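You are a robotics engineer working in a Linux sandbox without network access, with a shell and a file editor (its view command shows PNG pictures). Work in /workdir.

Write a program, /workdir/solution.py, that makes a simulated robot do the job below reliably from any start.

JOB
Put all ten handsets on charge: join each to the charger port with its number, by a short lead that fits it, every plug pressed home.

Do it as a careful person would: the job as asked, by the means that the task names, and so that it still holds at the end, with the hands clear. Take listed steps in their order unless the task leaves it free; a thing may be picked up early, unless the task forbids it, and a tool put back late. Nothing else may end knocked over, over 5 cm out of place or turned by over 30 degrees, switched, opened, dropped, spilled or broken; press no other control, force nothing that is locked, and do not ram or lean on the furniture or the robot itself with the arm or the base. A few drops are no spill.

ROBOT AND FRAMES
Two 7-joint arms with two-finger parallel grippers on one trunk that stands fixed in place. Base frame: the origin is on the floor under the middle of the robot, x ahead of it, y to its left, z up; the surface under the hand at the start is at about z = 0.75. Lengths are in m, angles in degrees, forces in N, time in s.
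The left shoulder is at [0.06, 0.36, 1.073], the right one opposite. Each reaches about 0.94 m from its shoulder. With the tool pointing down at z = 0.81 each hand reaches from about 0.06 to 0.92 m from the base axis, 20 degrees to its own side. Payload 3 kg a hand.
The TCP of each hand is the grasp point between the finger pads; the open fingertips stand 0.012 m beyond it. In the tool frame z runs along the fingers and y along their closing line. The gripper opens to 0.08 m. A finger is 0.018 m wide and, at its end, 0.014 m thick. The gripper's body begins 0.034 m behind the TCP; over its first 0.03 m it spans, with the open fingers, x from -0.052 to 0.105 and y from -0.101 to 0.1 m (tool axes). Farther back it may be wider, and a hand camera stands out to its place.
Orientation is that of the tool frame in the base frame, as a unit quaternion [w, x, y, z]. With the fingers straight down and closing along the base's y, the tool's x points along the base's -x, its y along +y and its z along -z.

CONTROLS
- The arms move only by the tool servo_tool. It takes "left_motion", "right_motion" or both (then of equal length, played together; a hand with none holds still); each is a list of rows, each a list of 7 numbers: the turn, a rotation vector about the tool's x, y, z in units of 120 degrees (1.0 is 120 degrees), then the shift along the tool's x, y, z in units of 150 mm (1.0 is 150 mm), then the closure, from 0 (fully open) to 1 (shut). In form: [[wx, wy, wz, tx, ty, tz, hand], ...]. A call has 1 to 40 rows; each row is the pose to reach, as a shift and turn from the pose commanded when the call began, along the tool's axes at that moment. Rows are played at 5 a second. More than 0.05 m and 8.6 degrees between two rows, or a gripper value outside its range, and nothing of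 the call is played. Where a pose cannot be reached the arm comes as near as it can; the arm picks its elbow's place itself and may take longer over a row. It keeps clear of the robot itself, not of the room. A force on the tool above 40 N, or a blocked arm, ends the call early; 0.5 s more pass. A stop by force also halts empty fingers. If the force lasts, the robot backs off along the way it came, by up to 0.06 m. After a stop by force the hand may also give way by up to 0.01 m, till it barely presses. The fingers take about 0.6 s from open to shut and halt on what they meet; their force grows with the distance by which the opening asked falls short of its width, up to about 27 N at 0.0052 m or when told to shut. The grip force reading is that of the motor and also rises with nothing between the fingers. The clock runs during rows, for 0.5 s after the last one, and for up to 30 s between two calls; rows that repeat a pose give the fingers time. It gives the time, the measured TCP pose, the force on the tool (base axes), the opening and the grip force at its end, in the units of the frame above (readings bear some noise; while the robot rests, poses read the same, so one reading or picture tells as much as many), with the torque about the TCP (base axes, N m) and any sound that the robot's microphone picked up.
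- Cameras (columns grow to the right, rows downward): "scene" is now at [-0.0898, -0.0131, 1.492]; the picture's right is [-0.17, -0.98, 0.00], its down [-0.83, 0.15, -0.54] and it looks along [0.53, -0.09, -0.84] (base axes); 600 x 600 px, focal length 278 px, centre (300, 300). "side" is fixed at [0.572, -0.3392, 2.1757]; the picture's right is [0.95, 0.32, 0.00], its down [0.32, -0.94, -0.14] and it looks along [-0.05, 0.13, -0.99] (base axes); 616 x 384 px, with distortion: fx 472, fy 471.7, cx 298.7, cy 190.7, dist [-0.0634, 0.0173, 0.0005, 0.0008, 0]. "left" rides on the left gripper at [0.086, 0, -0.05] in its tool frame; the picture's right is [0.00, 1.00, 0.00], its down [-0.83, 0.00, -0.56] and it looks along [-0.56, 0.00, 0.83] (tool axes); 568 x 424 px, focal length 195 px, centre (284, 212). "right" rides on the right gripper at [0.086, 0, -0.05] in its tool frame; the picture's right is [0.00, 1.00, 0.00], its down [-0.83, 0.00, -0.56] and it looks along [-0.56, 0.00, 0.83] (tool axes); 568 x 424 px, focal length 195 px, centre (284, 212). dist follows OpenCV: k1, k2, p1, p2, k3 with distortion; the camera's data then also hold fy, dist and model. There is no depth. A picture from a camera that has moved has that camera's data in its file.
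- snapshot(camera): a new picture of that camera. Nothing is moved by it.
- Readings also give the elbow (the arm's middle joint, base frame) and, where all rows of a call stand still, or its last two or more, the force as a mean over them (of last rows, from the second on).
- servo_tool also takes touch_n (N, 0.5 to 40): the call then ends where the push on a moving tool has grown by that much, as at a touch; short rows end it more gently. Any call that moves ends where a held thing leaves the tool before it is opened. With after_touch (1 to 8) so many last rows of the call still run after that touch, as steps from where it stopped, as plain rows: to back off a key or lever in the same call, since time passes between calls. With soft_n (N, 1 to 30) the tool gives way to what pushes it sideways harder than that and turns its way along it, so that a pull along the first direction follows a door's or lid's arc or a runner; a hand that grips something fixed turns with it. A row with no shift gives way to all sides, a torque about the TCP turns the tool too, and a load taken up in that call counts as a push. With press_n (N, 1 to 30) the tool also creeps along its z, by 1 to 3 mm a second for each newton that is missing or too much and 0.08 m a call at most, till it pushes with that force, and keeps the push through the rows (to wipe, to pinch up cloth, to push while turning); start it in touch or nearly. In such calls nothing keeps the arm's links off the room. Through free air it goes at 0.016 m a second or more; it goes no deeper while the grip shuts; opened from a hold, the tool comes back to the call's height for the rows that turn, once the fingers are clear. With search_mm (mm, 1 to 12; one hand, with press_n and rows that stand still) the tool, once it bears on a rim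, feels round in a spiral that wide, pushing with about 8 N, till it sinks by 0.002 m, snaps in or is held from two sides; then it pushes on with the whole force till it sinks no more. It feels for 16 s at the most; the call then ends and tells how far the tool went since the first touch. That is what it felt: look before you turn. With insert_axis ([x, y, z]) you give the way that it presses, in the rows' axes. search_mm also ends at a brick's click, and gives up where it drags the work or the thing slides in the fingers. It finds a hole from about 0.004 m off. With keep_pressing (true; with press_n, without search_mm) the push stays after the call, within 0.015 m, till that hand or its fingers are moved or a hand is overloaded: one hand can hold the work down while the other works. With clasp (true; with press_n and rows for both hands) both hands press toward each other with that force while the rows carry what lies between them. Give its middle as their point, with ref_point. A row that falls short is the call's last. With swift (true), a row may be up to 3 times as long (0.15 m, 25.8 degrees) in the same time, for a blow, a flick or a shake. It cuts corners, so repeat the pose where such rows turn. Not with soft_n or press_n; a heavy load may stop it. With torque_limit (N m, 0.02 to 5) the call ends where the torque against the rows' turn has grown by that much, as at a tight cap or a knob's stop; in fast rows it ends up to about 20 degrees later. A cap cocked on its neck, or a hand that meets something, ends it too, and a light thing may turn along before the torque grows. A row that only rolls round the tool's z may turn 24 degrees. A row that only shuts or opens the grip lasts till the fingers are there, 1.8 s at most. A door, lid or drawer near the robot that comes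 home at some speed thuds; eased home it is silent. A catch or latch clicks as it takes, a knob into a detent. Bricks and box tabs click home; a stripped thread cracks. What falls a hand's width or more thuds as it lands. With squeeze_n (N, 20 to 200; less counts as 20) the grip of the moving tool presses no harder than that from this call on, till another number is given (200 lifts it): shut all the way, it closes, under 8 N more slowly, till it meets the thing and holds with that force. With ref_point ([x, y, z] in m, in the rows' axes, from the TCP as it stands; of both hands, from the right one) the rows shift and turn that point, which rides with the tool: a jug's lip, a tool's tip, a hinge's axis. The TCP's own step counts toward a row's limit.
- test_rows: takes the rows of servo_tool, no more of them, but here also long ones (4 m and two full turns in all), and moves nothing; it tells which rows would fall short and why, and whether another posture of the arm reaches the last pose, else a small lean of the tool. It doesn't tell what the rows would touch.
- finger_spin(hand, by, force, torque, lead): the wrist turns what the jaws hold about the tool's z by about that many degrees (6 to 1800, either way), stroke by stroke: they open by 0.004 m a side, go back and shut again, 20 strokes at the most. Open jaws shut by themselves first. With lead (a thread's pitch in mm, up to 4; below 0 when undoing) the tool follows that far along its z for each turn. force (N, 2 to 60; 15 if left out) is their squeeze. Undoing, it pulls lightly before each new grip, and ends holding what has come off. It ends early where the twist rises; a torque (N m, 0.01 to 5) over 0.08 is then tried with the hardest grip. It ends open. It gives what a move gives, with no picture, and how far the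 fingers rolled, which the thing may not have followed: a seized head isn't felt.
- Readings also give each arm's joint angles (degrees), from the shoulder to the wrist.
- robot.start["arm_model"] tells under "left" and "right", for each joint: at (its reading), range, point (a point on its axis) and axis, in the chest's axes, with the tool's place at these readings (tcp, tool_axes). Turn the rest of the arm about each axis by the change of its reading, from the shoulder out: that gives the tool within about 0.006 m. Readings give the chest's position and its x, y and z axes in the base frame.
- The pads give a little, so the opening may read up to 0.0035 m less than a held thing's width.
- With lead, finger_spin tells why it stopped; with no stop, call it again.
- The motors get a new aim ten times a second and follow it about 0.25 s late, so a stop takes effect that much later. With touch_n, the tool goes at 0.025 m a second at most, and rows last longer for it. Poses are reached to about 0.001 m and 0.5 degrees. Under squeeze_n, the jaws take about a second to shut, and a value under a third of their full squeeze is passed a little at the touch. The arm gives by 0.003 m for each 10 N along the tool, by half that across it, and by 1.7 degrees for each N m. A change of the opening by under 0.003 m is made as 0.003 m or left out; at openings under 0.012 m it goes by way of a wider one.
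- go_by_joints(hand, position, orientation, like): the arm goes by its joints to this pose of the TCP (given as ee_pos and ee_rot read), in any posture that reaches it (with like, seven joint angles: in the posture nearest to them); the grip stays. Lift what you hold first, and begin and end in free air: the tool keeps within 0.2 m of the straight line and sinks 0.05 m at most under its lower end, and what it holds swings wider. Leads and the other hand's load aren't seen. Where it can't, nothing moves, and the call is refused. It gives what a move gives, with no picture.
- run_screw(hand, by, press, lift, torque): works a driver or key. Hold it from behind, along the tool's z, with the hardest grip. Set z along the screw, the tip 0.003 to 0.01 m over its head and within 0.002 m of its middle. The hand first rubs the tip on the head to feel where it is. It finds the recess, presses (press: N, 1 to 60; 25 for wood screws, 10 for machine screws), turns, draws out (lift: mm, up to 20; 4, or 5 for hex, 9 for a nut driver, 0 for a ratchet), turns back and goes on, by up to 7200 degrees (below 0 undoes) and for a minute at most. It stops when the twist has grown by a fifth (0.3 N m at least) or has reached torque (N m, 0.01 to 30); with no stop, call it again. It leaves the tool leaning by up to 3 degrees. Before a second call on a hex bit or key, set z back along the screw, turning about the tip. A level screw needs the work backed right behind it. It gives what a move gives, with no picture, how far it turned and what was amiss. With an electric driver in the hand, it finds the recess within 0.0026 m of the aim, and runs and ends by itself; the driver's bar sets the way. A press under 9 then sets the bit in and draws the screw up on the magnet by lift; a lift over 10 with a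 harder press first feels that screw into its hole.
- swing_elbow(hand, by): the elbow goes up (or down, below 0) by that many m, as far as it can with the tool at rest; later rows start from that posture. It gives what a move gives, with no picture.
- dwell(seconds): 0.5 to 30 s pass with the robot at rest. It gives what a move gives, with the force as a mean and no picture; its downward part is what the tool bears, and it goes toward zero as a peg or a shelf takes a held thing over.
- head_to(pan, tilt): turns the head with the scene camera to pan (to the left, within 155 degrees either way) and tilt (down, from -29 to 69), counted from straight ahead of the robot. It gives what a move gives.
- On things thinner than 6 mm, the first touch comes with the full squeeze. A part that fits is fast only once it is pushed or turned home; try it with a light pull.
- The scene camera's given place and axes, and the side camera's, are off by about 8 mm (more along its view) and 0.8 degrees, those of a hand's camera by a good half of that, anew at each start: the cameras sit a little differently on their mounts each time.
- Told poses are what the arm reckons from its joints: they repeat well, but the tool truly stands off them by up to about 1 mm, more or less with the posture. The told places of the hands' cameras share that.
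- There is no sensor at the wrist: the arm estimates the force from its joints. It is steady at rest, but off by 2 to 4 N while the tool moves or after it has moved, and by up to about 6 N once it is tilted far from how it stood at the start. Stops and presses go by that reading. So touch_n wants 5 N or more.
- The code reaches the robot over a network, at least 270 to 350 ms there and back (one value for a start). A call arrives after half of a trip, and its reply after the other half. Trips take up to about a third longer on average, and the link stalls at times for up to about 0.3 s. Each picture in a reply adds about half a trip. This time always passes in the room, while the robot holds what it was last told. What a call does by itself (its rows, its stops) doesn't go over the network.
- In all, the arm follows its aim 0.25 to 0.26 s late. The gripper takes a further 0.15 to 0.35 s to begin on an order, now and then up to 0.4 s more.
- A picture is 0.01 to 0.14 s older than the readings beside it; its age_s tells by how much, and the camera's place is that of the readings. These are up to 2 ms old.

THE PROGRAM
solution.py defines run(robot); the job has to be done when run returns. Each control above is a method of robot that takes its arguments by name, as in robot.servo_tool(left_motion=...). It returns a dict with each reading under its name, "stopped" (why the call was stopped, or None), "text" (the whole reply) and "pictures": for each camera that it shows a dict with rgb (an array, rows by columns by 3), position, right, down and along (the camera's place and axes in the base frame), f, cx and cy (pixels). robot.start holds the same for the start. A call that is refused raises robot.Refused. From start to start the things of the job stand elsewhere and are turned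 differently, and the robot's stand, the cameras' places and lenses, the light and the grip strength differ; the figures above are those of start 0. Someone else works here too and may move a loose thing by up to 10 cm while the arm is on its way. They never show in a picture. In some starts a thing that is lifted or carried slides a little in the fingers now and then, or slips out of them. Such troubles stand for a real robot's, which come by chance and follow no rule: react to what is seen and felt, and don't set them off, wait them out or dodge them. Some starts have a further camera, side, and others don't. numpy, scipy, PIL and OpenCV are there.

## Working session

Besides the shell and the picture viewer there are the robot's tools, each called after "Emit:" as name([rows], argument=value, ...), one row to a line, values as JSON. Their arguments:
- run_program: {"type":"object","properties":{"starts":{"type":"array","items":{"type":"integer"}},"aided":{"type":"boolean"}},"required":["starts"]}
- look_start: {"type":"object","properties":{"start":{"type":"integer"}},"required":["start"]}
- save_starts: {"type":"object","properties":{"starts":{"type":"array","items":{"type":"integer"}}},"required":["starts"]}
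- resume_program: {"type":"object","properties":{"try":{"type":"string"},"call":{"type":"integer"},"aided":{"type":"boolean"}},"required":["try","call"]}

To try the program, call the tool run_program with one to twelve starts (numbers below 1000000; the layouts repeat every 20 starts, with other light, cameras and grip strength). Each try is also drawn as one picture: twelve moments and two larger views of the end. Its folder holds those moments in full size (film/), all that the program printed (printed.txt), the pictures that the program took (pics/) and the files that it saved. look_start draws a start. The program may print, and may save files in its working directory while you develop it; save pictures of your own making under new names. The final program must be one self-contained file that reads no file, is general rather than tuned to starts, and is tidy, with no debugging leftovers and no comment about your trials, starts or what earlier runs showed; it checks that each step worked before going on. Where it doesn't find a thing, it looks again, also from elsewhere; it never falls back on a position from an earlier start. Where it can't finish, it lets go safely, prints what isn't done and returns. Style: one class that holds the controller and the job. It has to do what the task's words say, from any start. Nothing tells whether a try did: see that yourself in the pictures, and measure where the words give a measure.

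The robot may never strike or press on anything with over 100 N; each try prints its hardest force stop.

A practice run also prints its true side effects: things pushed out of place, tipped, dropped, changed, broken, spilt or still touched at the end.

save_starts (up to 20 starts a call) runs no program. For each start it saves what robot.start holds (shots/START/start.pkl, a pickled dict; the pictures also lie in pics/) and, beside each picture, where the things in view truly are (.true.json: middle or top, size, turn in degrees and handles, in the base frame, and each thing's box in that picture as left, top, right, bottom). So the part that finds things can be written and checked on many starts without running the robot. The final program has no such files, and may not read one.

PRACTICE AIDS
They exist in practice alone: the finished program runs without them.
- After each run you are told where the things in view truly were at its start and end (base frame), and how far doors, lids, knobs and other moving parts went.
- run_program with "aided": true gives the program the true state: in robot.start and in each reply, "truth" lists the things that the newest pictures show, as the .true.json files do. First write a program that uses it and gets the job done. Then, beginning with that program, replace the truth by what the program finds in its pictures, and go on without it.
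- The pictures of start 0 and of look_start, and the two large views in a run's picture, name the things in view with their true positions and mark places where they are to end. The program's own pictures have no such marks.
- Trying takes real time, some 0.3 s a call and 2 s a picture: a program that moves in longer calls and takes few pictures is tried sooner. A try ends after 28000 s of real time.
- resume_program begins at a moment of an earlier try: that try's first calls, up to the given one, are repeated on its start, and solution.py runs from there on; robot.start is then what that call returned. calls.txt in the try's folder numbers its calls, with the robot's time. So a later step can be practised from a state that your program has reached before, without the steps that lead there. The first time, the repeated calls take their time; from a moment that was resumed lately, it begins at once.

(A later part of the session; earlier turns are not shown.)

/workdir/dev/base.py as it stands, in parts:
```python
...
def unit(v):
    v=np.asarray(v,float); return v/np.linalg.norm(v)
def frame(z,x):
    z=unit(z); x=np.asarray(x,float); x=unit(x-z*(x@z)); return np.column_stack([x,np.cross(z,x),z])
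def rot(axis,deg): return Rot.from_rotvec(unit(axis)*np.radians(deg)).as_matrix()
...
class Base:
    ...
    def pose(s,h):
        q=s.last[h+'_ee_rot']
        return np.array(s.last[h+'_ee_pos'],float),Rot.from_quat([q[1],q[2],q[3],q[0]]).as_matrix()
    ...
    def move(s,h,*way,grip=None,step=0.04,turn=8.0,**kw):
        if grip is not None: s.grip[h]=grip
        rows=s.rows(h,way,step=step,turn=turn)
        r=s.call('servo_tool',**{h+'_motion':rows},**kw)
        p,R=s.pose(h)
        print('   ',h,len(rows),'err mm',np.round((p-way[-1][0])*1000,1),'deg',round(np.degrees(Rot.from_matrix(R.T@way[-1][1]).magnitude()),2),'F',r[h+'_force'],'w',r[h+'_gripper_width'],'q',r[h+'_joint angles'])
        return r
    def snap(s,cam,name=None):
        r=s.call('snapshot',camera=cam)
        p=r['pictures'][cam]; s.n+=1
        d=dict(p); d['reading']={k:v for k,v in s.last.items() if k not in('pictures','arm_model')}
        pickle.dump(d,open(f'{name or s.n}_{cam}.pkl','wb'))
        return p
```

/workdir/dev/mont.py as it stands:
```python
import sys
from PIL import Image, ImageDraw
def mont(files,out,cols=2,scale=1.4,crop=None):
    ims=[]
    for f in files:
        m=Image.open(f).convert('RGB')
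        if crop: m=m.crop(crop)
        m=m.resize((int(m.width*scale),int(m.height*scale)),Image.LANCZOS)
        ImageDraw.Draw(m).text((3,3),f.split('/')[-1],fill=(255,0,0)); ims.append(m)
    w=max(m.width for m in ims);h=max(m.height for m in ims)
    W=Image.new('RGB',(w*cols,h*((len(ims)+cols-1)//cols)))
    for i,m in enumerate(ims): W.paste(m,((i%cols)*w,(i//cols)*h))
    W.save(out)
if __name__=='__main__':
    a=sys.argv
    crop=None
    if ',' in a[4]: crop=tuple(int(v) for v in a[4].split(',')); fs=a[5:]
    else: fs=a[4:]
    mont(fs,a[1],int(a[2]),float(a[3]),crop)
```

View /workdir/tmp/m.png

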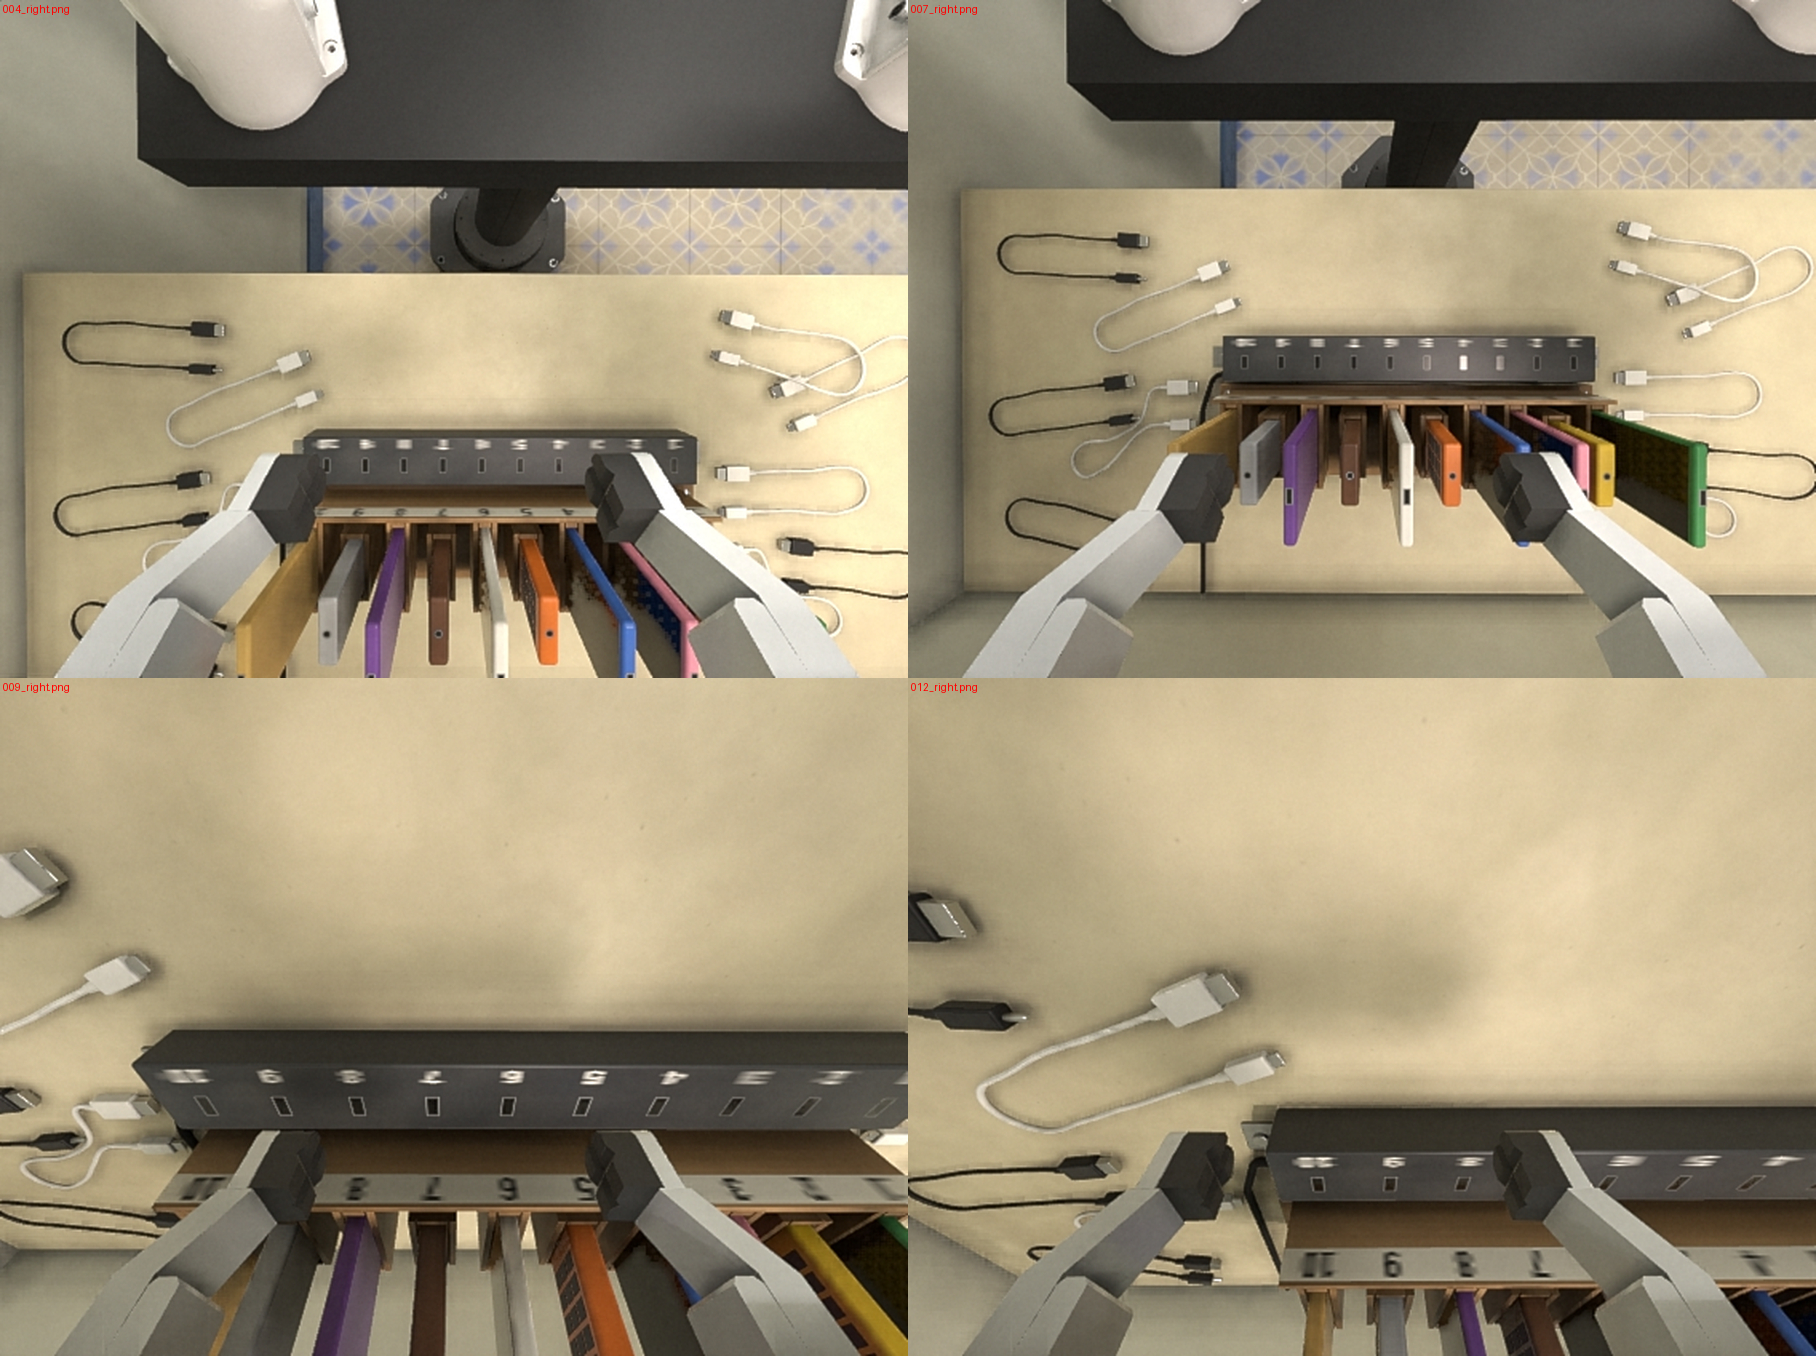

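View /workdir/tmp/m2.png

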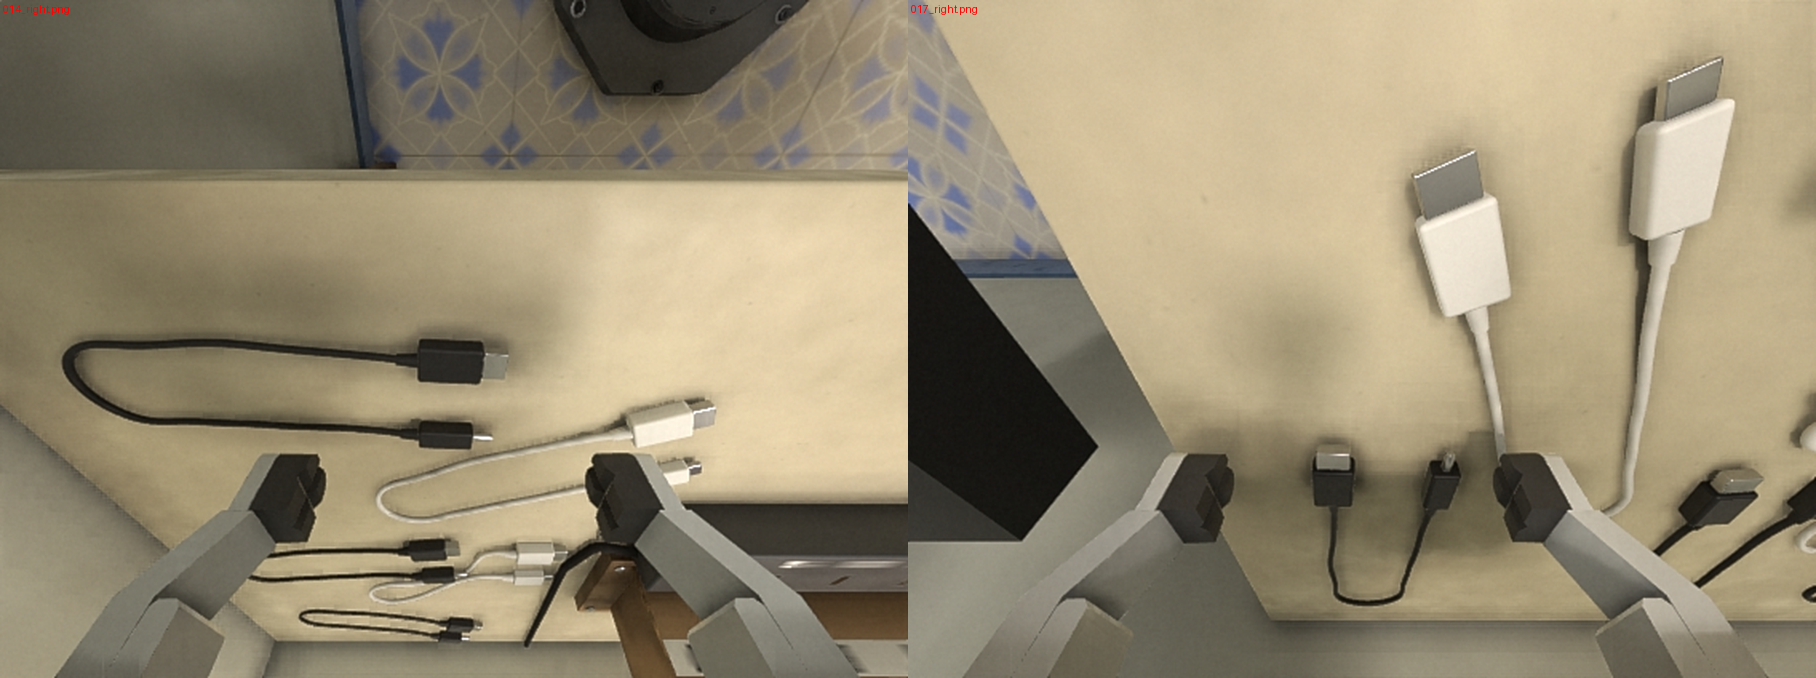

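```bash
cd /workdir; cat > dev/cam.py <<'EOF'
import json, numpy as np, cv2
class Cam:
    def __init__(s,f):
        d=json.load(open(f.replace('.png','.json'))); s.d=d
        s.p=np.array(d['position']); s.R=np.column_stack([d['right'],d['down'],d['along']]); s.f=d['f']; s.c=np.array([d['cx'],d['cy']])
        s.im=cv2.imread(f)
    def ray(s,uv):
        v=s.R@np.r_[(np.array(uv,float)-s.c)/s.f,1]; return v/np.linalg.norm(v)
    def proj(s,P):
        q=(np.asarray(P)-s.p)@s.R; return q[...,:2]/q[...,2:]*s.f+s.c
    def onz(s,uv,z):
        r=s.ray(uv); return s.p+r*(z-s.p[2])/r[2]
def tri(obs):
    A=np.zeros((3,3));b=np.zeros(3)
    for c,uv in obs:
        r=c.ray(uv);M=np.eye(3)-np.outer(r,r);A+=M;b+=M@c.p
    P=np.linalg.solve(A,b)
    return np.round(P,4),[np.round(c.proj(P)-uv,1).tolist() for c,uv in obs]
EOF
cat > tmp/t.py <<'EOF'
import sys; sys.path.insert(0,'dev')
from cam import *
P='runs/003_start0/pics/'
a,b,c,d=[Cam(P+f'{n:03d}_right.png') for n in(4,7,9,12)]
s=Cam(P+'000_right.png')
A=lambda x,y:(a,np.array([x,y])/1.6);B=lambda x,y:(b,np.array([x-908,y])/1.6);C=lambda x,y:(c,np.array([x,y-678])/1.6);D=lambda x,y:(d,np.array([x-908,y-678])/1.6);S=lambda x,y:(s,np.array([x,y])/3)
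print('port10',tri([A(326,465),B(1244,362),C(205,1106),D(1317,1184),S(784,507)]))
print('port7',tri([A(443,465),B(1353,362),C(433,1106),S(1021,507)]))
print('port1',tri([A(674,465),B(1573,363),S(1494,507)]))
print('h9',tri([A(326,634),B(1247,475),S(864,763)]))
print('h7',tri([A(438,634),B(1349,475),S(1045,763)]))
print('h5',tri([A(549,633),B(1451,476),S(1224,762)]))
print('h8',tri([B(1289,496),S(967,821)]))
print('h6',tri([B(1406,496),S(1165,821)]))
print('h6 far',tri([B(1407,545),S(1148,868)]))
print('h7 far',tri([A(438,664),B(1349,505),S(1037,795)]))
print('charger front top right',tri([A(303,437),B(1223,337),C(133,1063),S(731,448)]))
print('charger front top left',tri([A(697,437),B(1595,337),S(1578,447)]))
print('charger back top right',tri([B(1223,381),S(738,541)]))
print('rack front top left',tri([B(1617,401),S(1556,598)]))
print('table corner near',a.onz(np.array([24,273])/1.6,.75),b.onz(np.array([962-908,189])/1.6,.75))
print('table corner far',b.onz(np.array([965-908,590])/1.6,.75),s.onz(np.array([382,817])/3,.75))
import json
for k in range(20):
    d=json.load(open(f'shots/{k}/pics/000_right.true.json'))['things']
    print(k,[tuple(t['centre'][:2]) for t in d if 'wide' in t['name']], d[0]['top_z'])
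EOF
python3 tmp/t.py
```

```text
port10 (array([ 0.4804, -0.2758,  0.7843]), [[0.2, -0.8], [0.2, -0.7], [1.4, 0.1], [-0.2, 0.3], [-0.6, 1.3]])
port7 (array([ 0.4805, -0.161 ,  0.7841]), [[0.1, -0.8], [0.6, -0.4], [-0.2, 0.3], [-0.8, 1.2]])
port1 (array([0.4806, 0.0671, 0.7851]), [[0.3, -0.6], [0.2, -0.6], [-1.4, 1.2]])
h9 (array([ 0.5586, -0.2376,  0.8772]), [[0.7, -1.3], [0.4, -0.4], [-0.6, 1.2]])
h7 (array([ 0.5572, -0.161 ,  0.879 ]), [[0.4, -1.3], [0.5, -0.7], [-0.8, 1.4]])
h5 (array([ 0.5573, -0.0851,  0.8786]), [[0.3, -1.0], [0.6, -1.1], [-1.2, 1.5]])
h8 (array([ 0.5589, -0.1984,  0.9065]), [[1.1, -0.9], [-0.8, 0.8]])
h6 (array([ 0.5583, -0.1221,  0.907 ]), [[0.9, -1.0], [-1.0, 0.7]])
h6 far (array([ 0.5892, -0.1208,  0.9073]), [[1.5, -1.8], [-1.5, 1.2]])
h7 far (array([ 0.5795, -0.1607,  0.8776]), [[0.7, -0.9], [0.8, -1.3], [-1.2, 1.6]])
charger front top right (array([ 0.4536, -0.299 ,  0.7818]), [[0.5, -0.8], [0.2, -1.1], [1.5, 0.3], [-0.9, 2.0]])
charger front top left (array([0.4536, 0.0926, 0.7814]), [[0.2, -0.9], [0.1, -0.6], [-1.6, 1.8]])
charger back top right (array([ 0.5024, -0.3023,  0.773 ]), [[0.6, -0.4], [-0.5, 0.5]])
rack front top left (array([0.5141, 0.0911, 0.8135]), [[0.9, -0.9], [-1.7, 0.7]])
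table corner near [ 0.28664488 -0.61726005  0.75      ] [ 0.28421545 -0.6171643   0.75      ]
table corner far [ 0.7502554  -0.61412573  0.75      ] [ 0.7503918  -0.61528015  0.75      ]
0 [(0.585, 0.145), (0.348, -0.411), (0.5, 0.15), (0.338, 0.153), (0.67, -0.404)] 0.754
1 [(0.587, 0.1), (0.291, -0.324), (0.492, 0.127), (0.276, 0.163), (0.629, -0.424)] 0.755
2 [(0.676, 0.179), (0.315, -0.415), (0.516, 0.191), (0.331, 0.071), (0.674, -0.384)] 0.754
3 [(0.548, 0.101), (0.317, -0.358), (0.475, 0.169), (0.323, 0.002), (0.608, -0.365)] 0.755
4 [(0.627, 0.072), (0.287, -0.329), (0.458, 0.124), (0.289, 0.077), (0.615, -0.429)] 0.754
5 [(0.616, 0.119), (0.277, -0.44), (0.46, 0.101), (0.292, 0.113), (0.626, -0.312)] 0.754
6 [(0.625, 0.095), (0.314, -0.35), (0.45, 0.111), (0.311, 0.027), (0.62, -0.438)] 0.754
7 [(0.519, 0.208), (0.299, -0.411), (0.456, 0.13), (0.269, 0.103), (0.606, -0.342)] 0.754
8 [(0.734, 0.096), (0.423, -0.352), (0.556, 0.172), (0.397, 0.034), (0.727, -0.324)] 0.754
9 [(0.607, 0.018), (0.295, -0.443), (0.447, 0.143), (0.281, 0.024), (0.603, -0.365)] 0.755
10 [(0.599, 0.088), (0.277, -0.382), (0.454, 0.137), (0.293, 0.12), (0.588, -0.374)] 0.754
11 [(0.615, 0.077), (0.277, -0.512), (0.517, 0.076), (0.275, -0.052), (0.598, -0.366)] 0.755
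12 [(0.72, 0.143), (0.367, -0.354), (0.615, 0.122), (0.389, 0.035), (0.72, -0.442)] 0.754
13 [(0.724, 0.076), (0.393, -0.465), (0.584, 0.117), (0.387, -0.022), (0.668, -0.543)] 0.754
14 [(0.604, 0.184), (0.317, -0.341), (0.468, 0.143), (0.267, 0.01), (0.608, -0.358)] 0.754
15 [(0.628, 0.158), (0.287, -0.468), (0.452, 0.168), (0.271, 0.152), (0.627, -0.45)] 0.755
16 [(0.621, 0.114), (0.313, -0.392), (0.454, 0.129), (0.296, 0.134), (0.61, -0.498)] 0.754
17 [(0.611, 0.167), (0.316, -0.336), (0.504, 0.105), (0.283, -0.01), (0.611, -0.355)] 0.755
18 [(0.614, -0.032), (0.308, -0.399), (0.452, 0.075), (0.271, 0.092), (0.623, -0.505)] 0.754
19 [(0.617, 0.106), (0.279, -0.264), (0.531, 0.168), (0.285, 0.188), (0.625, -0.403)] 0.754
```

```bash
cd /workdir; cat >> dev/base.py <<'EOF'
CAM_P=np.array([0.086,0,-0.05]); CAM_R=np.column_stack([[0,1,0],[-0.8265,0,-0.563],[-0.563,0,0.8265]])
def look(eye,target,up):
    """tool pose that puts the camera at eye, looking at target, with the picture's top toward up"""
    eye=np.array(eye,float); al=unit(np.array(target)-eye); dn=-np.array(up,float); dn=unit(dn-al*(dn@al))
    R=np.column_stack([np.cross(dn,al),dn,al])@CAM_R.T
    R=frame(R[:,2],R[:,0])
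    return eye-R@CAM_P,R
EOF
cat > dev/e2.py <<'EOF'
def run(robot):
    b=Base(robot)
    c=np.array([0.348,-0.411,0.754]); a=np.array([np.cos(np.radians(87)),np.sin(np.radians(87)),0])
    R=frame([0,0,-1],a)
    g=c+a*0.008; 
    b.move('right',([0.40,-0.38,0.92],R),(g+[0,0,0.05],R),grip=0.6)
    b.snap('right')
    r=b.move('right',(g+[0,0,-0.002],R),touch_n=6,step=0.005)
    print(r['text'])
    p,_=b.pose('right')
    b.move('right',(p+[0,0,0.0015],R))
    r=b.move('right',(p+[0,0,0.0015],R),grip=1)
    print(r['right_finger_force'])
    b.snap('right')
    b.move('right',(p+[0,0,0.05],R),([0.38,-0.25,0.88],R),step=0.02)
    b.snap('right')
    b.move('left',look([0.38,-0.0,1.0],[0.38,-0.25,0.88],[0,0,1]) if False else ([0.40,0.05,1.0],frame([0,-1,-1],[-1,0,0])))
    b.snap('left'); b.snap('scene')
    b.move('right',([0.40,-0.2,1.05],R),step=0.02)
    b.snap('scene')
    R2=frame([0.0,1,0],[0,0,1])
    R2=frame([1,0,0],[0,1,0])
    b.move('right',([0.45,-0.2,1.05],frame([1,0,-0.3],[0,1,0])),step=0.02)
    b.snap('scene');b.snap('right')
    b.move('left',([0.47,-0.03,1.05],frame([0,-1,0],[-1,0,0])))
    b.snap('left')
    b.move('left',([0.55,-0.09,1.05],frame([0,-1,0],[-1,0,0])))
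    b.snap('left');b.snap('right');b.snap('scene')
EOF
cat dev/base.py dev/e2.py > solution.py
```

```text
(no output)
```

Emit:
run_program(starts=[0])

```text
start 0: the program ran to its end; ended at 35 s after 22 calls; force stops 1, the hardest at 50 N; side effects: cs lead1 a is still touched; picture: runs/004_start0/film.png
truly, at the start (base frame, m): short white lead middle [0.637, 0.218, 0.752]; wide white plug middle [0.585, 0.145, 0.754], turned -2.0 degrees; narrow white plug middle [0.627, 0.15, 0.753], turned 107.0 degrees; short black lead middle [0.364, -0.5, 0.752]; wide black plug middle [0.348, -0.411, 0.754], turned 87.0 degrees; round-pin black plug middle [0.39, -0.414, 0.754], turned -109.0 degrees; short white lead middle [0.52, 0.238, 0.752]; wide white plug middle [0.5, 0.15, 0.754], turned -89.0 degrees; narrow white plug middle [0.542, 0.151, 0.753], turned 93.0 degrees; short white lead middle [0.38, 0.23, 0.756]; wide white plug middle [0.338, 0.153, 0.754], turned -105.0 degrees; narrow white plug middle [0.378, 0.142, 0.753], turned -79.0 degrees; short black lead middle [0.67, -0.495, 0.752]; wide black plug middle [0.67, -0.404, 0.754], turned 77.0 degrees; round-pin black plug middle [0.711, -0.414, 0.754], turned -118.0 degrees; short white lead middle [0.57, -0.426, 0.752]
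truly, at the end (base frame, m): short white lead middle [0.637, 0.218, 0.752]; wide white plug middle [0.585, 0.145, 0.754], turned -2.0 degrees; narrow white plug middle [0.627, 0.15, 0.753], turned 107.0 degrees; short black lead middle [0.452, -0.255, 0.926]; wide black plug middle [0.46, -0.207, 1.047], turned -179.0 degrees; round-pin black plug middle [0.447, -0.269, 0.771], turned -126.0 degrees; short white lead middle [0.52, 0.238, 0.752]; wide white plug middle [0.5, 0.15, 0.754], turned -89.0 degrees; narrow white plug middle [0.542, 0.151, 0.753], turned 93.0 degrees; short white lead middle [0.38, 0.23, 0.756]; wide white plug middle [0.338, 0.153, 0.754], turned -105.0 degrees; narrow white plug middle [0.378, 0.142, 0.753], turned -79.0 degrees; short black lead middle [0.67, -0.495, 0.752]; wide black plug middle [0.67, -0.404, 0.754], turned 77.0 degrees; round-pin black plug middle [0.711, -0.414, 0.754], turned -118.0 degrees; short white lead middle [0.57, -0.426, 0.752]
14.6, -10.0, 169.9, -29.3, -4.9, 106.2]
right_elbow: [0.2161, -0.3922, 1.358]
right joints allow a turn about the tool's z of: [90.0, -350.0]
chest position: [0.0001, -0.0002, 1.073]
chest axes: [[1.0, -0.0001, -0.0001], [0.0001, 1.0, 0.0], [0.0001, 0.0, 1.0]]
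head pan, tilt: [-10.0, 57.2]
stops so far: 1, the hardest at 50 N
stopped in row 11 (right hand): the force on the tool passed its limit at 50 N (the readings are from after the stop); the commanded pose is now the measured one
[servo_tool sim 9.5 real 0.6] stopped=None pics=[]
    right 1 err mm [-0.4  0.3  1.2] deg 0.26 F [2.3, 0.9, 1.1] w 0.0316 q [-6.7, 13.8, -9.7, 170.1, -29.2, -4.3, 106.1]
[servo_tool sim 11.0 real 1.3] stopped=None pics=[]
    right 1 err mm [ 0.4 -0.2 -0.3] deg 0.46 F [2.4, 1.3, 1.3] w 0.0152 q [-10.2, 14.1, -6.7, 169.7, -29.4, -3.8, 105.7]
26.8
[snapshot sim None real 1.0] stopped=None pics=['right']
[servo_tool sim 17.9 real 11.6] stopped=None pics=[]
    right 12 err mm [-0.4 -0.5  0.1] deg 0.18 F [1.0, -0.1, 1.8] w 0.0152 q [136.3, 32.1, -105.3, 163.4, 53.5, 39.5, 75.2]
[snapshot sim None real 1.8] stopped=None pics=['right']
[servo_tool sim 20.7 real 2.7] stopped=None pics=[]
    left 6 err mm [-0.2  0.6  0.3] deg 0.33 F [-0.8, -1.3, 0.8] w 0.08 q [37.7, -14.6, -1.5, 152.2, 73.3, 36.0, -23.6]
[snapshot sim None real 0.8] stopped=None pics=['left']
[snapshot sim None real 1.2] stopped=None pics=['scene']
[servo_tool sim 24.5 real 4.7] stopped=None pics=[]
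    right 9 err mm [-0.5 -1.3  0.3] deg 0.18 F [1.3, -0.9, -0.3] w 0.0152 q [143.7, 51.9, -125.6, 147.9, 41.7, 73.7, 83.5]
[snapshot sim None real 1.4] stopped=None pics=['scene']
[servo_tool sim 27.9 real 5.6] stopped=None pics=[]
    right 10 err mm [ 0.9  0.8 -0.1] deg 0.34 F [2.9, 3.1, 1.5] w 0.0152 q [145.7, 86.1, -87.2, 160.4, 140.8, 18.9, 38.0]
[snapshot sim None real 1.3] stopped=None pics=['scene']
[snapshot sim None real 1.8] stopped=None pics=['right']
[servo_tool sim 31.1 real 3.6] stopped=None pics=[]
    left 6 err mm [-0.6 -0.6  0.5] deg 0.36 F [-1.3, -0.8, 1.2] w 0.08 q [36.1, 4.8, -9.3, 138.5, 112.5, 75.0, -56.5]
[snapshot sim None real 1.0] stopped=None pics=['left']
[servo_tool sim 33.2 real 2.6] stopped=None pics=[]
    left 3 err mm [-0.4  0.4  0.1] deg 0.27 F [-0.7, -1.9, 1.8] w 0.08 q [36.3, 18.6, -7.7, 119.3, 113.6, 72.9, -50.7]
[snapshot sim None real 1.1] stopped=None pics=['left']
[snapshot sim None real 1.2] stopped=None pics=['right']
[snapshot sim None real 1.2] stopped=None pics=['scene']
```

```bash
cd /workdir; head -9 runs/004_start0/printed.txt | cut -c1-200; ls runs/004_start0/pics/*.png | xargs -n1 basename | tr '\n' ' '; P=runs/004_start0/pics; python3 dev/mont.py tmp/m.png 3 1.1 $(ls $P/0*_right.png $P/0*_left.png | grep -v 000_); python3 dev/mont.py tmp/m2.png 2 1.2 $(ls $P/0*_scene.png | grep -v 000_)
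```

```text
[servo_tool sim 4.6 real 2.8] stopped=None pics=[]
    right 16 err mm [ 0.3  0.4 -0.6] deg 0.27 F [1.9, -0.2, 1.2] w 0.0316 q [-32.7, 1.8, 22.2, 173.8, -6.0, 4.7, 88.5]
[snapshot sim None real 0.8] stopped=None pics=['right']
[servo_tool sim 8.4 real 2.0] stopped=stopped in row 11 (right hand): the force on the tool passed its limit at 50 N (the readings are from after the stop); the commanded pose is now the measured one 
    right 11 err mm [-0.1 -0.7 10.5] deg 0.14 F [2.3, 1.2, 2.6] w 0.0316 q [-6.5, 14.6, -10.0, 169.9, -29.3, -4.9, 106.2]
t: 8.4
left_ee_pos: [0.5073, 0.1631, 1.0682]
left_ee_rot: [0.0, 0.001, 1.0, 0.0]
left_force: [1.9, -3.5, -0.3]
000_left.png 000_right.png 000_scene.png 000_side.png 002_right.png 008_right.png 011_right.png 013_left.png 014_scene.png 016_scene.png 018_scene.png 019_right.png 021_left.png 023_left.png 025_right.png 026_scene.png 
```

View /workdir/tmp/m.png

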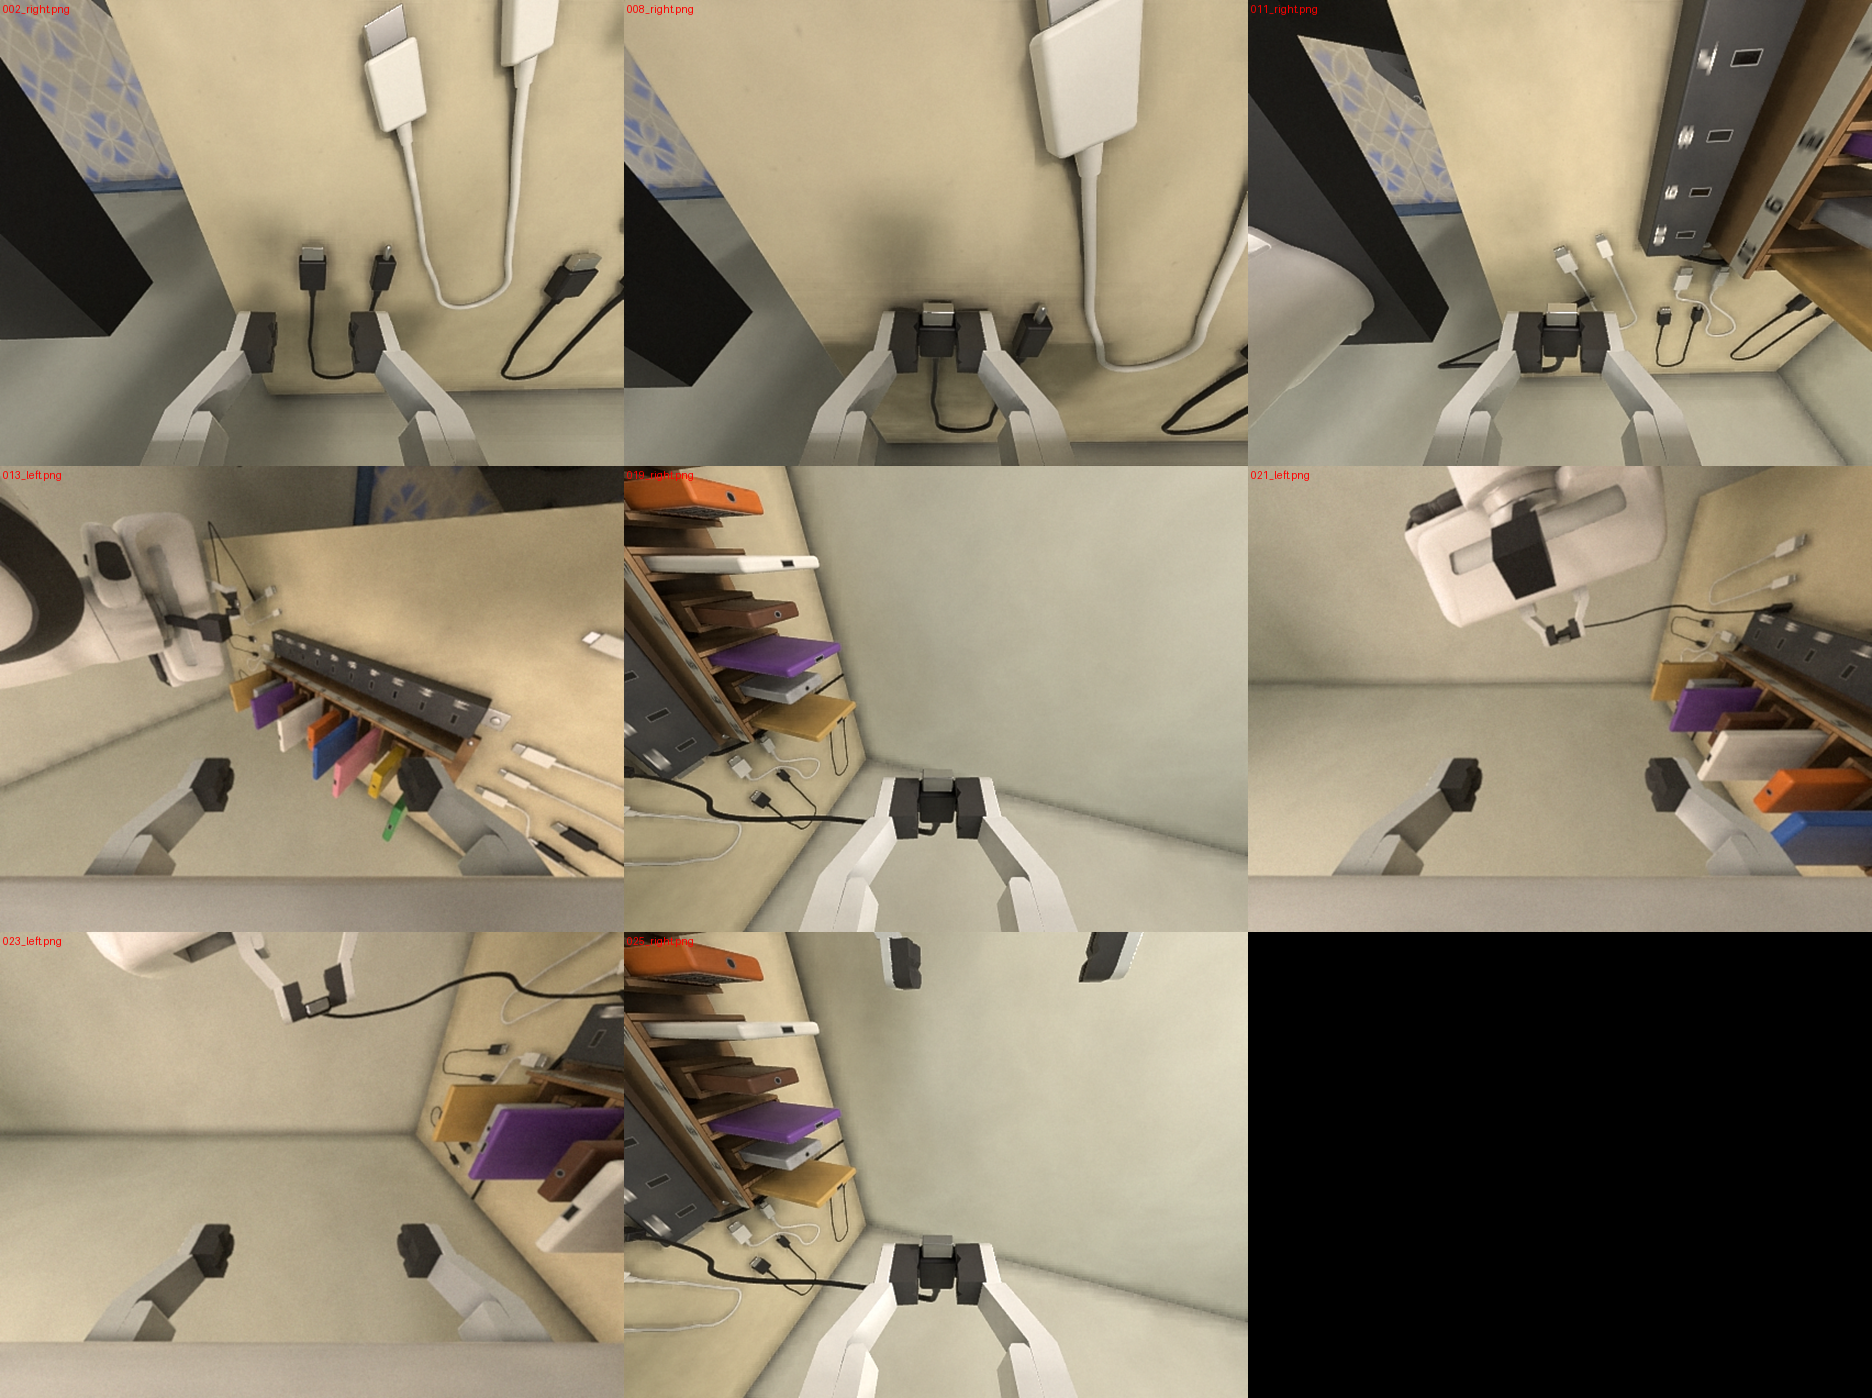

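View /workdir/tmp/m2.png

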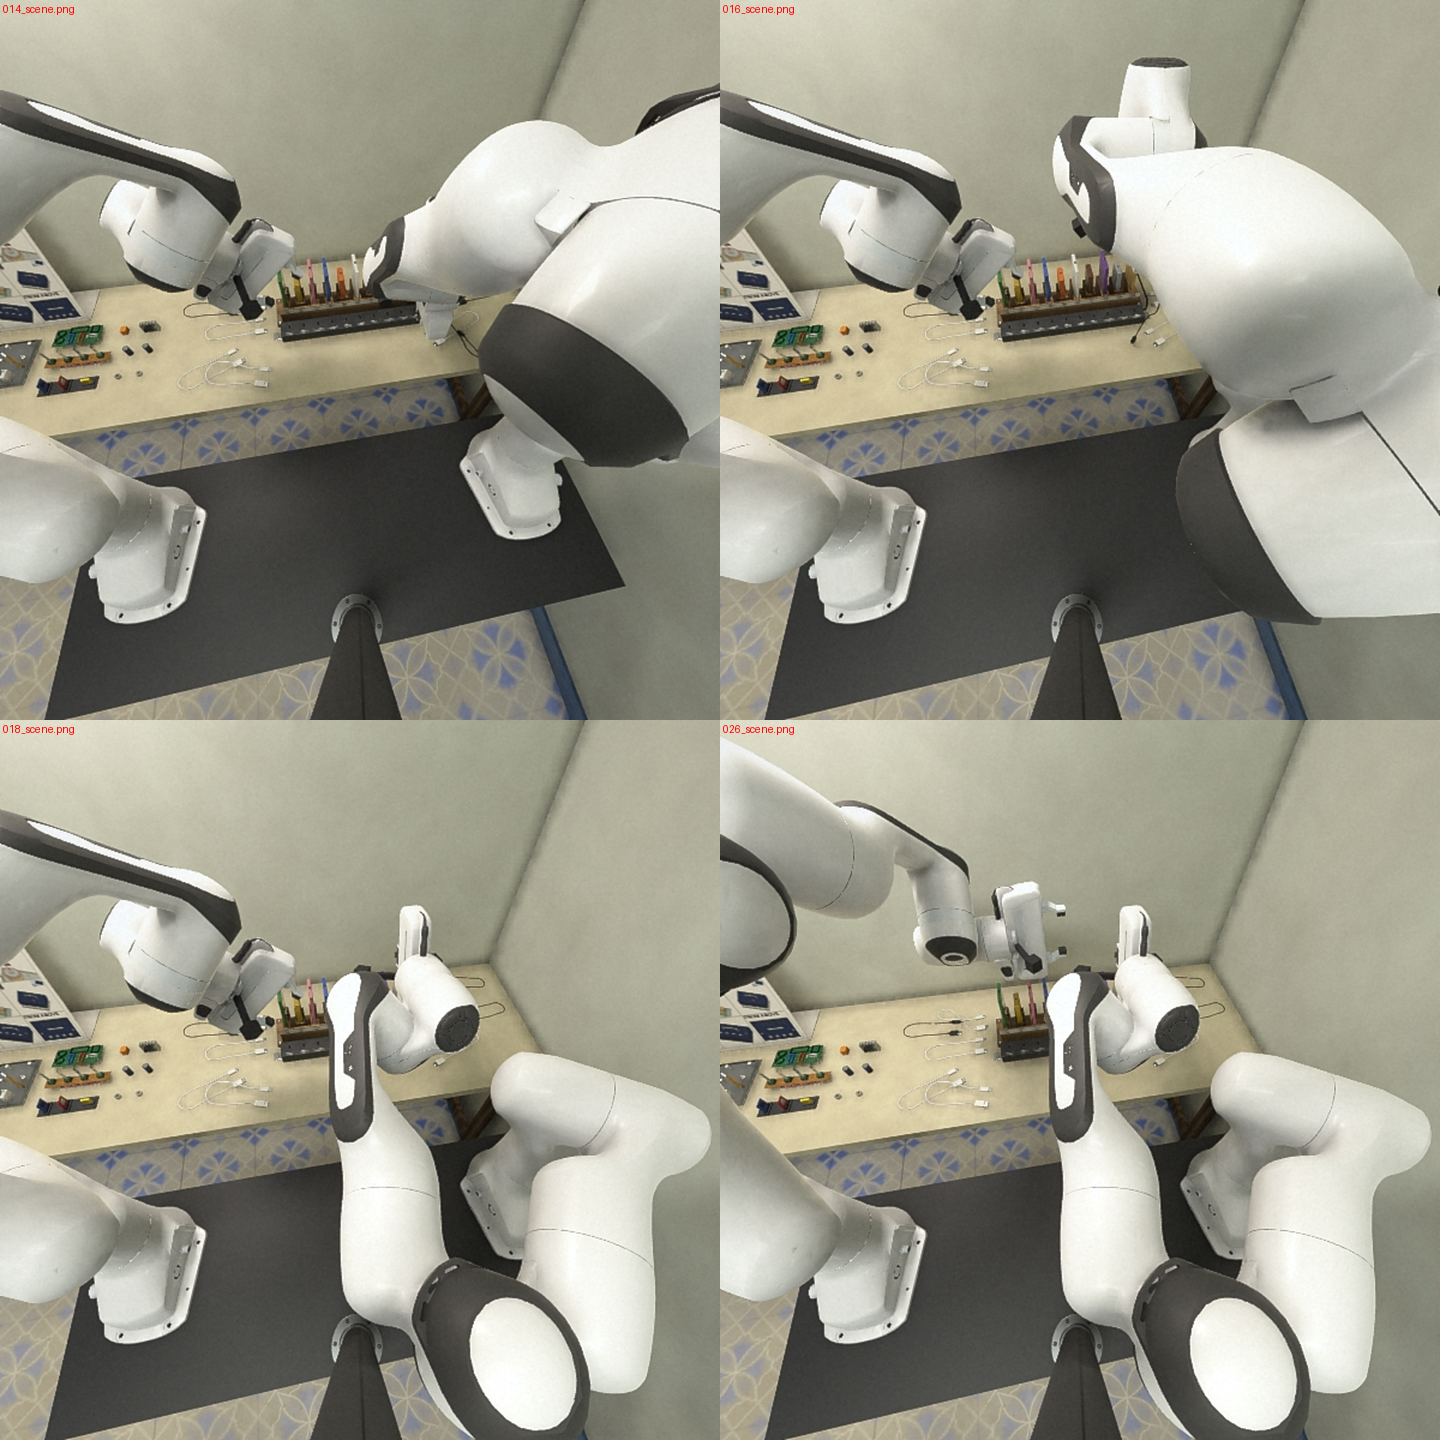

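```bash
cd /workdir; P=runs/004_start0/pics; python3 - <<'EOF'
from PIL import Image
P='runs/004_start0/pics/'
a=Image.open(P+'008_right.png').crop((224,260,344,360)).resize((600,500),Image.LANCZOS)
b=Image.open(P+'023_left.png').crop((220,0,340,100)).resize((600,500),Image.LANCZOS)
c=Image.open(P+'002_right.png').crop((204,210,384,360)).resize((600,500),Image.LANCZOS)
d=Image.open(P+'025_right.png').crop((220,0,340,100)).resize((600,500),Image.LANCZOS)
W=Image.new('RGB',(1200,1000))
for i,m in enumerate((a,b,c,d)): W.paste(m,((i%2)*600,(i//2)*500))
W.save('tmp/m.png')
EOF
cat > dev/kin.py <<'EOF'
import numpy as np, pickle
from scipy.spatial.transform import Rotation as Rot
class Arm:
    def __init__(s,m,chest=np.array([0,0,1.073])):
        s.at=np.radians(m['at']); s.lim=np.radians(m['range']); s.pt=np.array(m['point'])+chest
        s.ax=np.array(m['axis']); s.ax/=np.linalg.norm(s.ax,axis=1)[:,None]
        s.tcp=np.array(m['tcp'])+chest; s.R=np.array(m['tool_axes']).T
    def fk(s,q):
        R=np.eye(3);t=np.zeros(3);P=[];A=[]
        Rs=Rot.from_rotvec(s.ax*(q-s.at)[:,None]).as_matrix()
        for i in range(7):
            P.append(R@s.pt[i]+t);A.append(R@s.ax[i])
            t=t+R@(s.pt[i]-Rs[i]@s.pt[i]);R=R@Rs[i]
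        return R@s.tcp+t,R@s.R,np.array(P),np.array(A)
    def ik(s,p,R,q,it=60,rest=None):
        q=q.copy()
        for i in range(it):
            t,M,P,A=s.fk(q)
            e=np.r_[p-t,0.3*Rot.from_matrix(R@M.T).as_rotvec()]
            if np.linalg.norm(e)<2e-4 and (rest is None or i>25): break
            J=np.vstack([np.cross(A,t-P).T,0.3*A.T])
            Ji=J.T@np.linalg.inv(J@J.T+1e-4*np.eye(6))
            d=Ji@e
            if rest is not None and i<25: d+=(np.eye(7)-Ji@J)@(rest-q)*0.3
            q=np.clip(q+d*min(1,0.3/np.abs(d).max()),s.lim[:,0],s.lim[:,1])
        return q,np.linalg.norm(e)
    def margin(s,q): return np.degrees(np.minimum(q-s.lim[:,0],s.lim[:,1]-q))
st=pickle.load(open('/workdir/shots/0/start.pkl','rb'))
ARM={h:Arm(st['arm_model'][h]) for h in('left','right')}
EOF
cat > tmp/t.py <<'EOF'
import sys; sys.path.insert(0,'dev')
from kin import *; from base import *
np.set_printoptions(precision=3,suppress=True,linewidth=150)
print(ARM['right'].fk(np.radians([145.7, 86.1, -87.2, 160.4, 140.8, 18.9, 38.0]))[:2])
# V handover
for A,B,sg in(('left','right',1),('right','left',-1)):
  for x in(0.30,0.44):
    for y in(-0.33,-0.1,0.1):
        zA=unit([0,-sg,-1]);a=unit([0,sg,-1])
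        RA=frame(zA,a);RB=rot(np.cross(a,[-1,0,0]),-0)@frame(a,[-1,0,0])
        out=[]
        for h,R in((A,RA),(B,RB)):
            arm=ARM[h];q=arm.at.copy()
            p0,R0=arm.fk(q)[:2];rv=Rot.from_matrix(R@R0.T).as_rotvec()
            for k in np.linspace(0,1,8): q,e=arm.ik(p0+(np.array([x,y,0.92])-p0)*k,Rot.from_rotvec(rv*k).as_matrix()@R0,q)
            out.append((h,np.degrees(q).round().tolist(),round(e,4),arm.margin(q).min().round()))
        print(x,y,*out)
EOF
python3 tmp/t.py
```

```text
(array([ 0.451, -0.2  ,  1.05 ]), array([[-0.003,  0.286,  0.958],
       [ 1.   , -0.003,  0.004],
       [ 0.004,  0.958, -0.286]]))
0.3 -0.33 ('left', [39.0, 40.0, 37.0, 111.0, 21.0, -7.0, -52.0], np.float64(0.0), np.float64(26.0)) ('right', [2.0, -33.0, -25.0, 174.0, 36.0, 55.0, -45.0], np.float64(0.0347), np.float64(0.0))
0.3 -0.1 ('left', [66.0, 5.0, -3.0, 140.0, 112.0, 20.0, -132.0], np.float64(0.0), np.float64(34.0)) ('right', [50.0, -20.0, -8.0, 169.0, 94.0, 29.0, -44.0], np.float64(0.0), np.float64(5.0))
0.3 0.1 ('left', [102.0, -42.0, -63.0, 172.0, 68.0, -2.0, -123.0], np.float64(0.0), np.float64(2.0)) ('right', [48.0, 6.0, 16.0, 140.0, 112.0, 18.0, -44.0], np.float64(0.0), np.float64(34.0))
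0.44 -0.33 ('left', [31.0, 48.0, 36.0, 95.0, 17.0, 7.0, -58.0], np.float64(0.0), np.float64(40.0)) ('right', [13.0, -5.0, -25.0, 152.0, 52.0, 57.0, -51.0], np.float64(0.0), np.float64(22.0))
0.44 -0.1 ('left', [37.0, 16.0, 12.0, 127.0, 88.0, 25.0, -121.0], np.float64(0.0), np.float64(47.0)) ('right', [29.0, -1.0, -2.0, 149.0, 80.0, 40.0, -42.0], np.float64(0.0), np.float64(25.0))
0.44 0.1 ('left', [47.0, -1.0, -20.0, 149.0, 80.0, 40.0, -132.0], np.float64(0.0), np.float64(25.0)) ('right', [31.0, 16.0, 19.0, 127.0, 86.0, 23.0, -31.0], np.float64(0.0), np.float64(47.0))
0.3 -0.33 ('right', [8.0, -35.0, -33.0, 174.0, 31.0, 53.0, -131.0], np.float64(0.042), np.float64(0.0)) ('left', [43.0, 39.0, 36.0, 108.0, 46.0, -5.0, 17.0], np.float64(0.0002), np.float64(28.0))
0.3 -0.1 ('right', [102.0, -44.0, -65.0, 174.0, 58.0, -4.0, -114.0], np.float64(0.0004), np.float64(0.0)) ('left', [49.0, 6.0, 15.0, 140.0, 112.0, 18.0, -44.0], np.float64(0.0), np.float64(34.0))
0.3 0.1 ('right', [72.0, 6.0, -9.0, 140.0, 112.0, 20.0, -132.0], np.float64(0.0), np.float64(34.0)) ('left', [52.0, -20.0, -10.0, 169.0, 94.0, 29.0, -45.0], np.float64(0.0), np.float64(5.0))
0.44 -0.33 ('right', [46.0, -9.0, -57.0, 153.0, 48.0, 53.0, -137.0], np.float64(0.0), np.float64(21.0)) ('left', [39.0, 45.0, 28.0, 93.0, 37.0, 9.0, 18.0], np.float64(0.0002), np.float64(42.0))
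0.44 -0.1 ('right', [50.0, -1.0, -24.0, 149.0, 80.0, 40.0, -132.0], np.float64(0.0), np.float64(25.0)) ('left', [31.0, 16.0, 19.0, 127.0, 87.0, 24.0, -31.0], np.float64(0.0001), np.float64(47.0))
0.44 0.1 ('right', [42.0, 16.0, 7.0, 127.0, 89.0, 26.0, -121.0], np.float64(0.0002), np.float64(47.0)) ('left', [30.0, -1.0, -4.0, 149.0, 80.0, 40.0, -42.0], np.float64(0.0001), np.float64(25.0))
```

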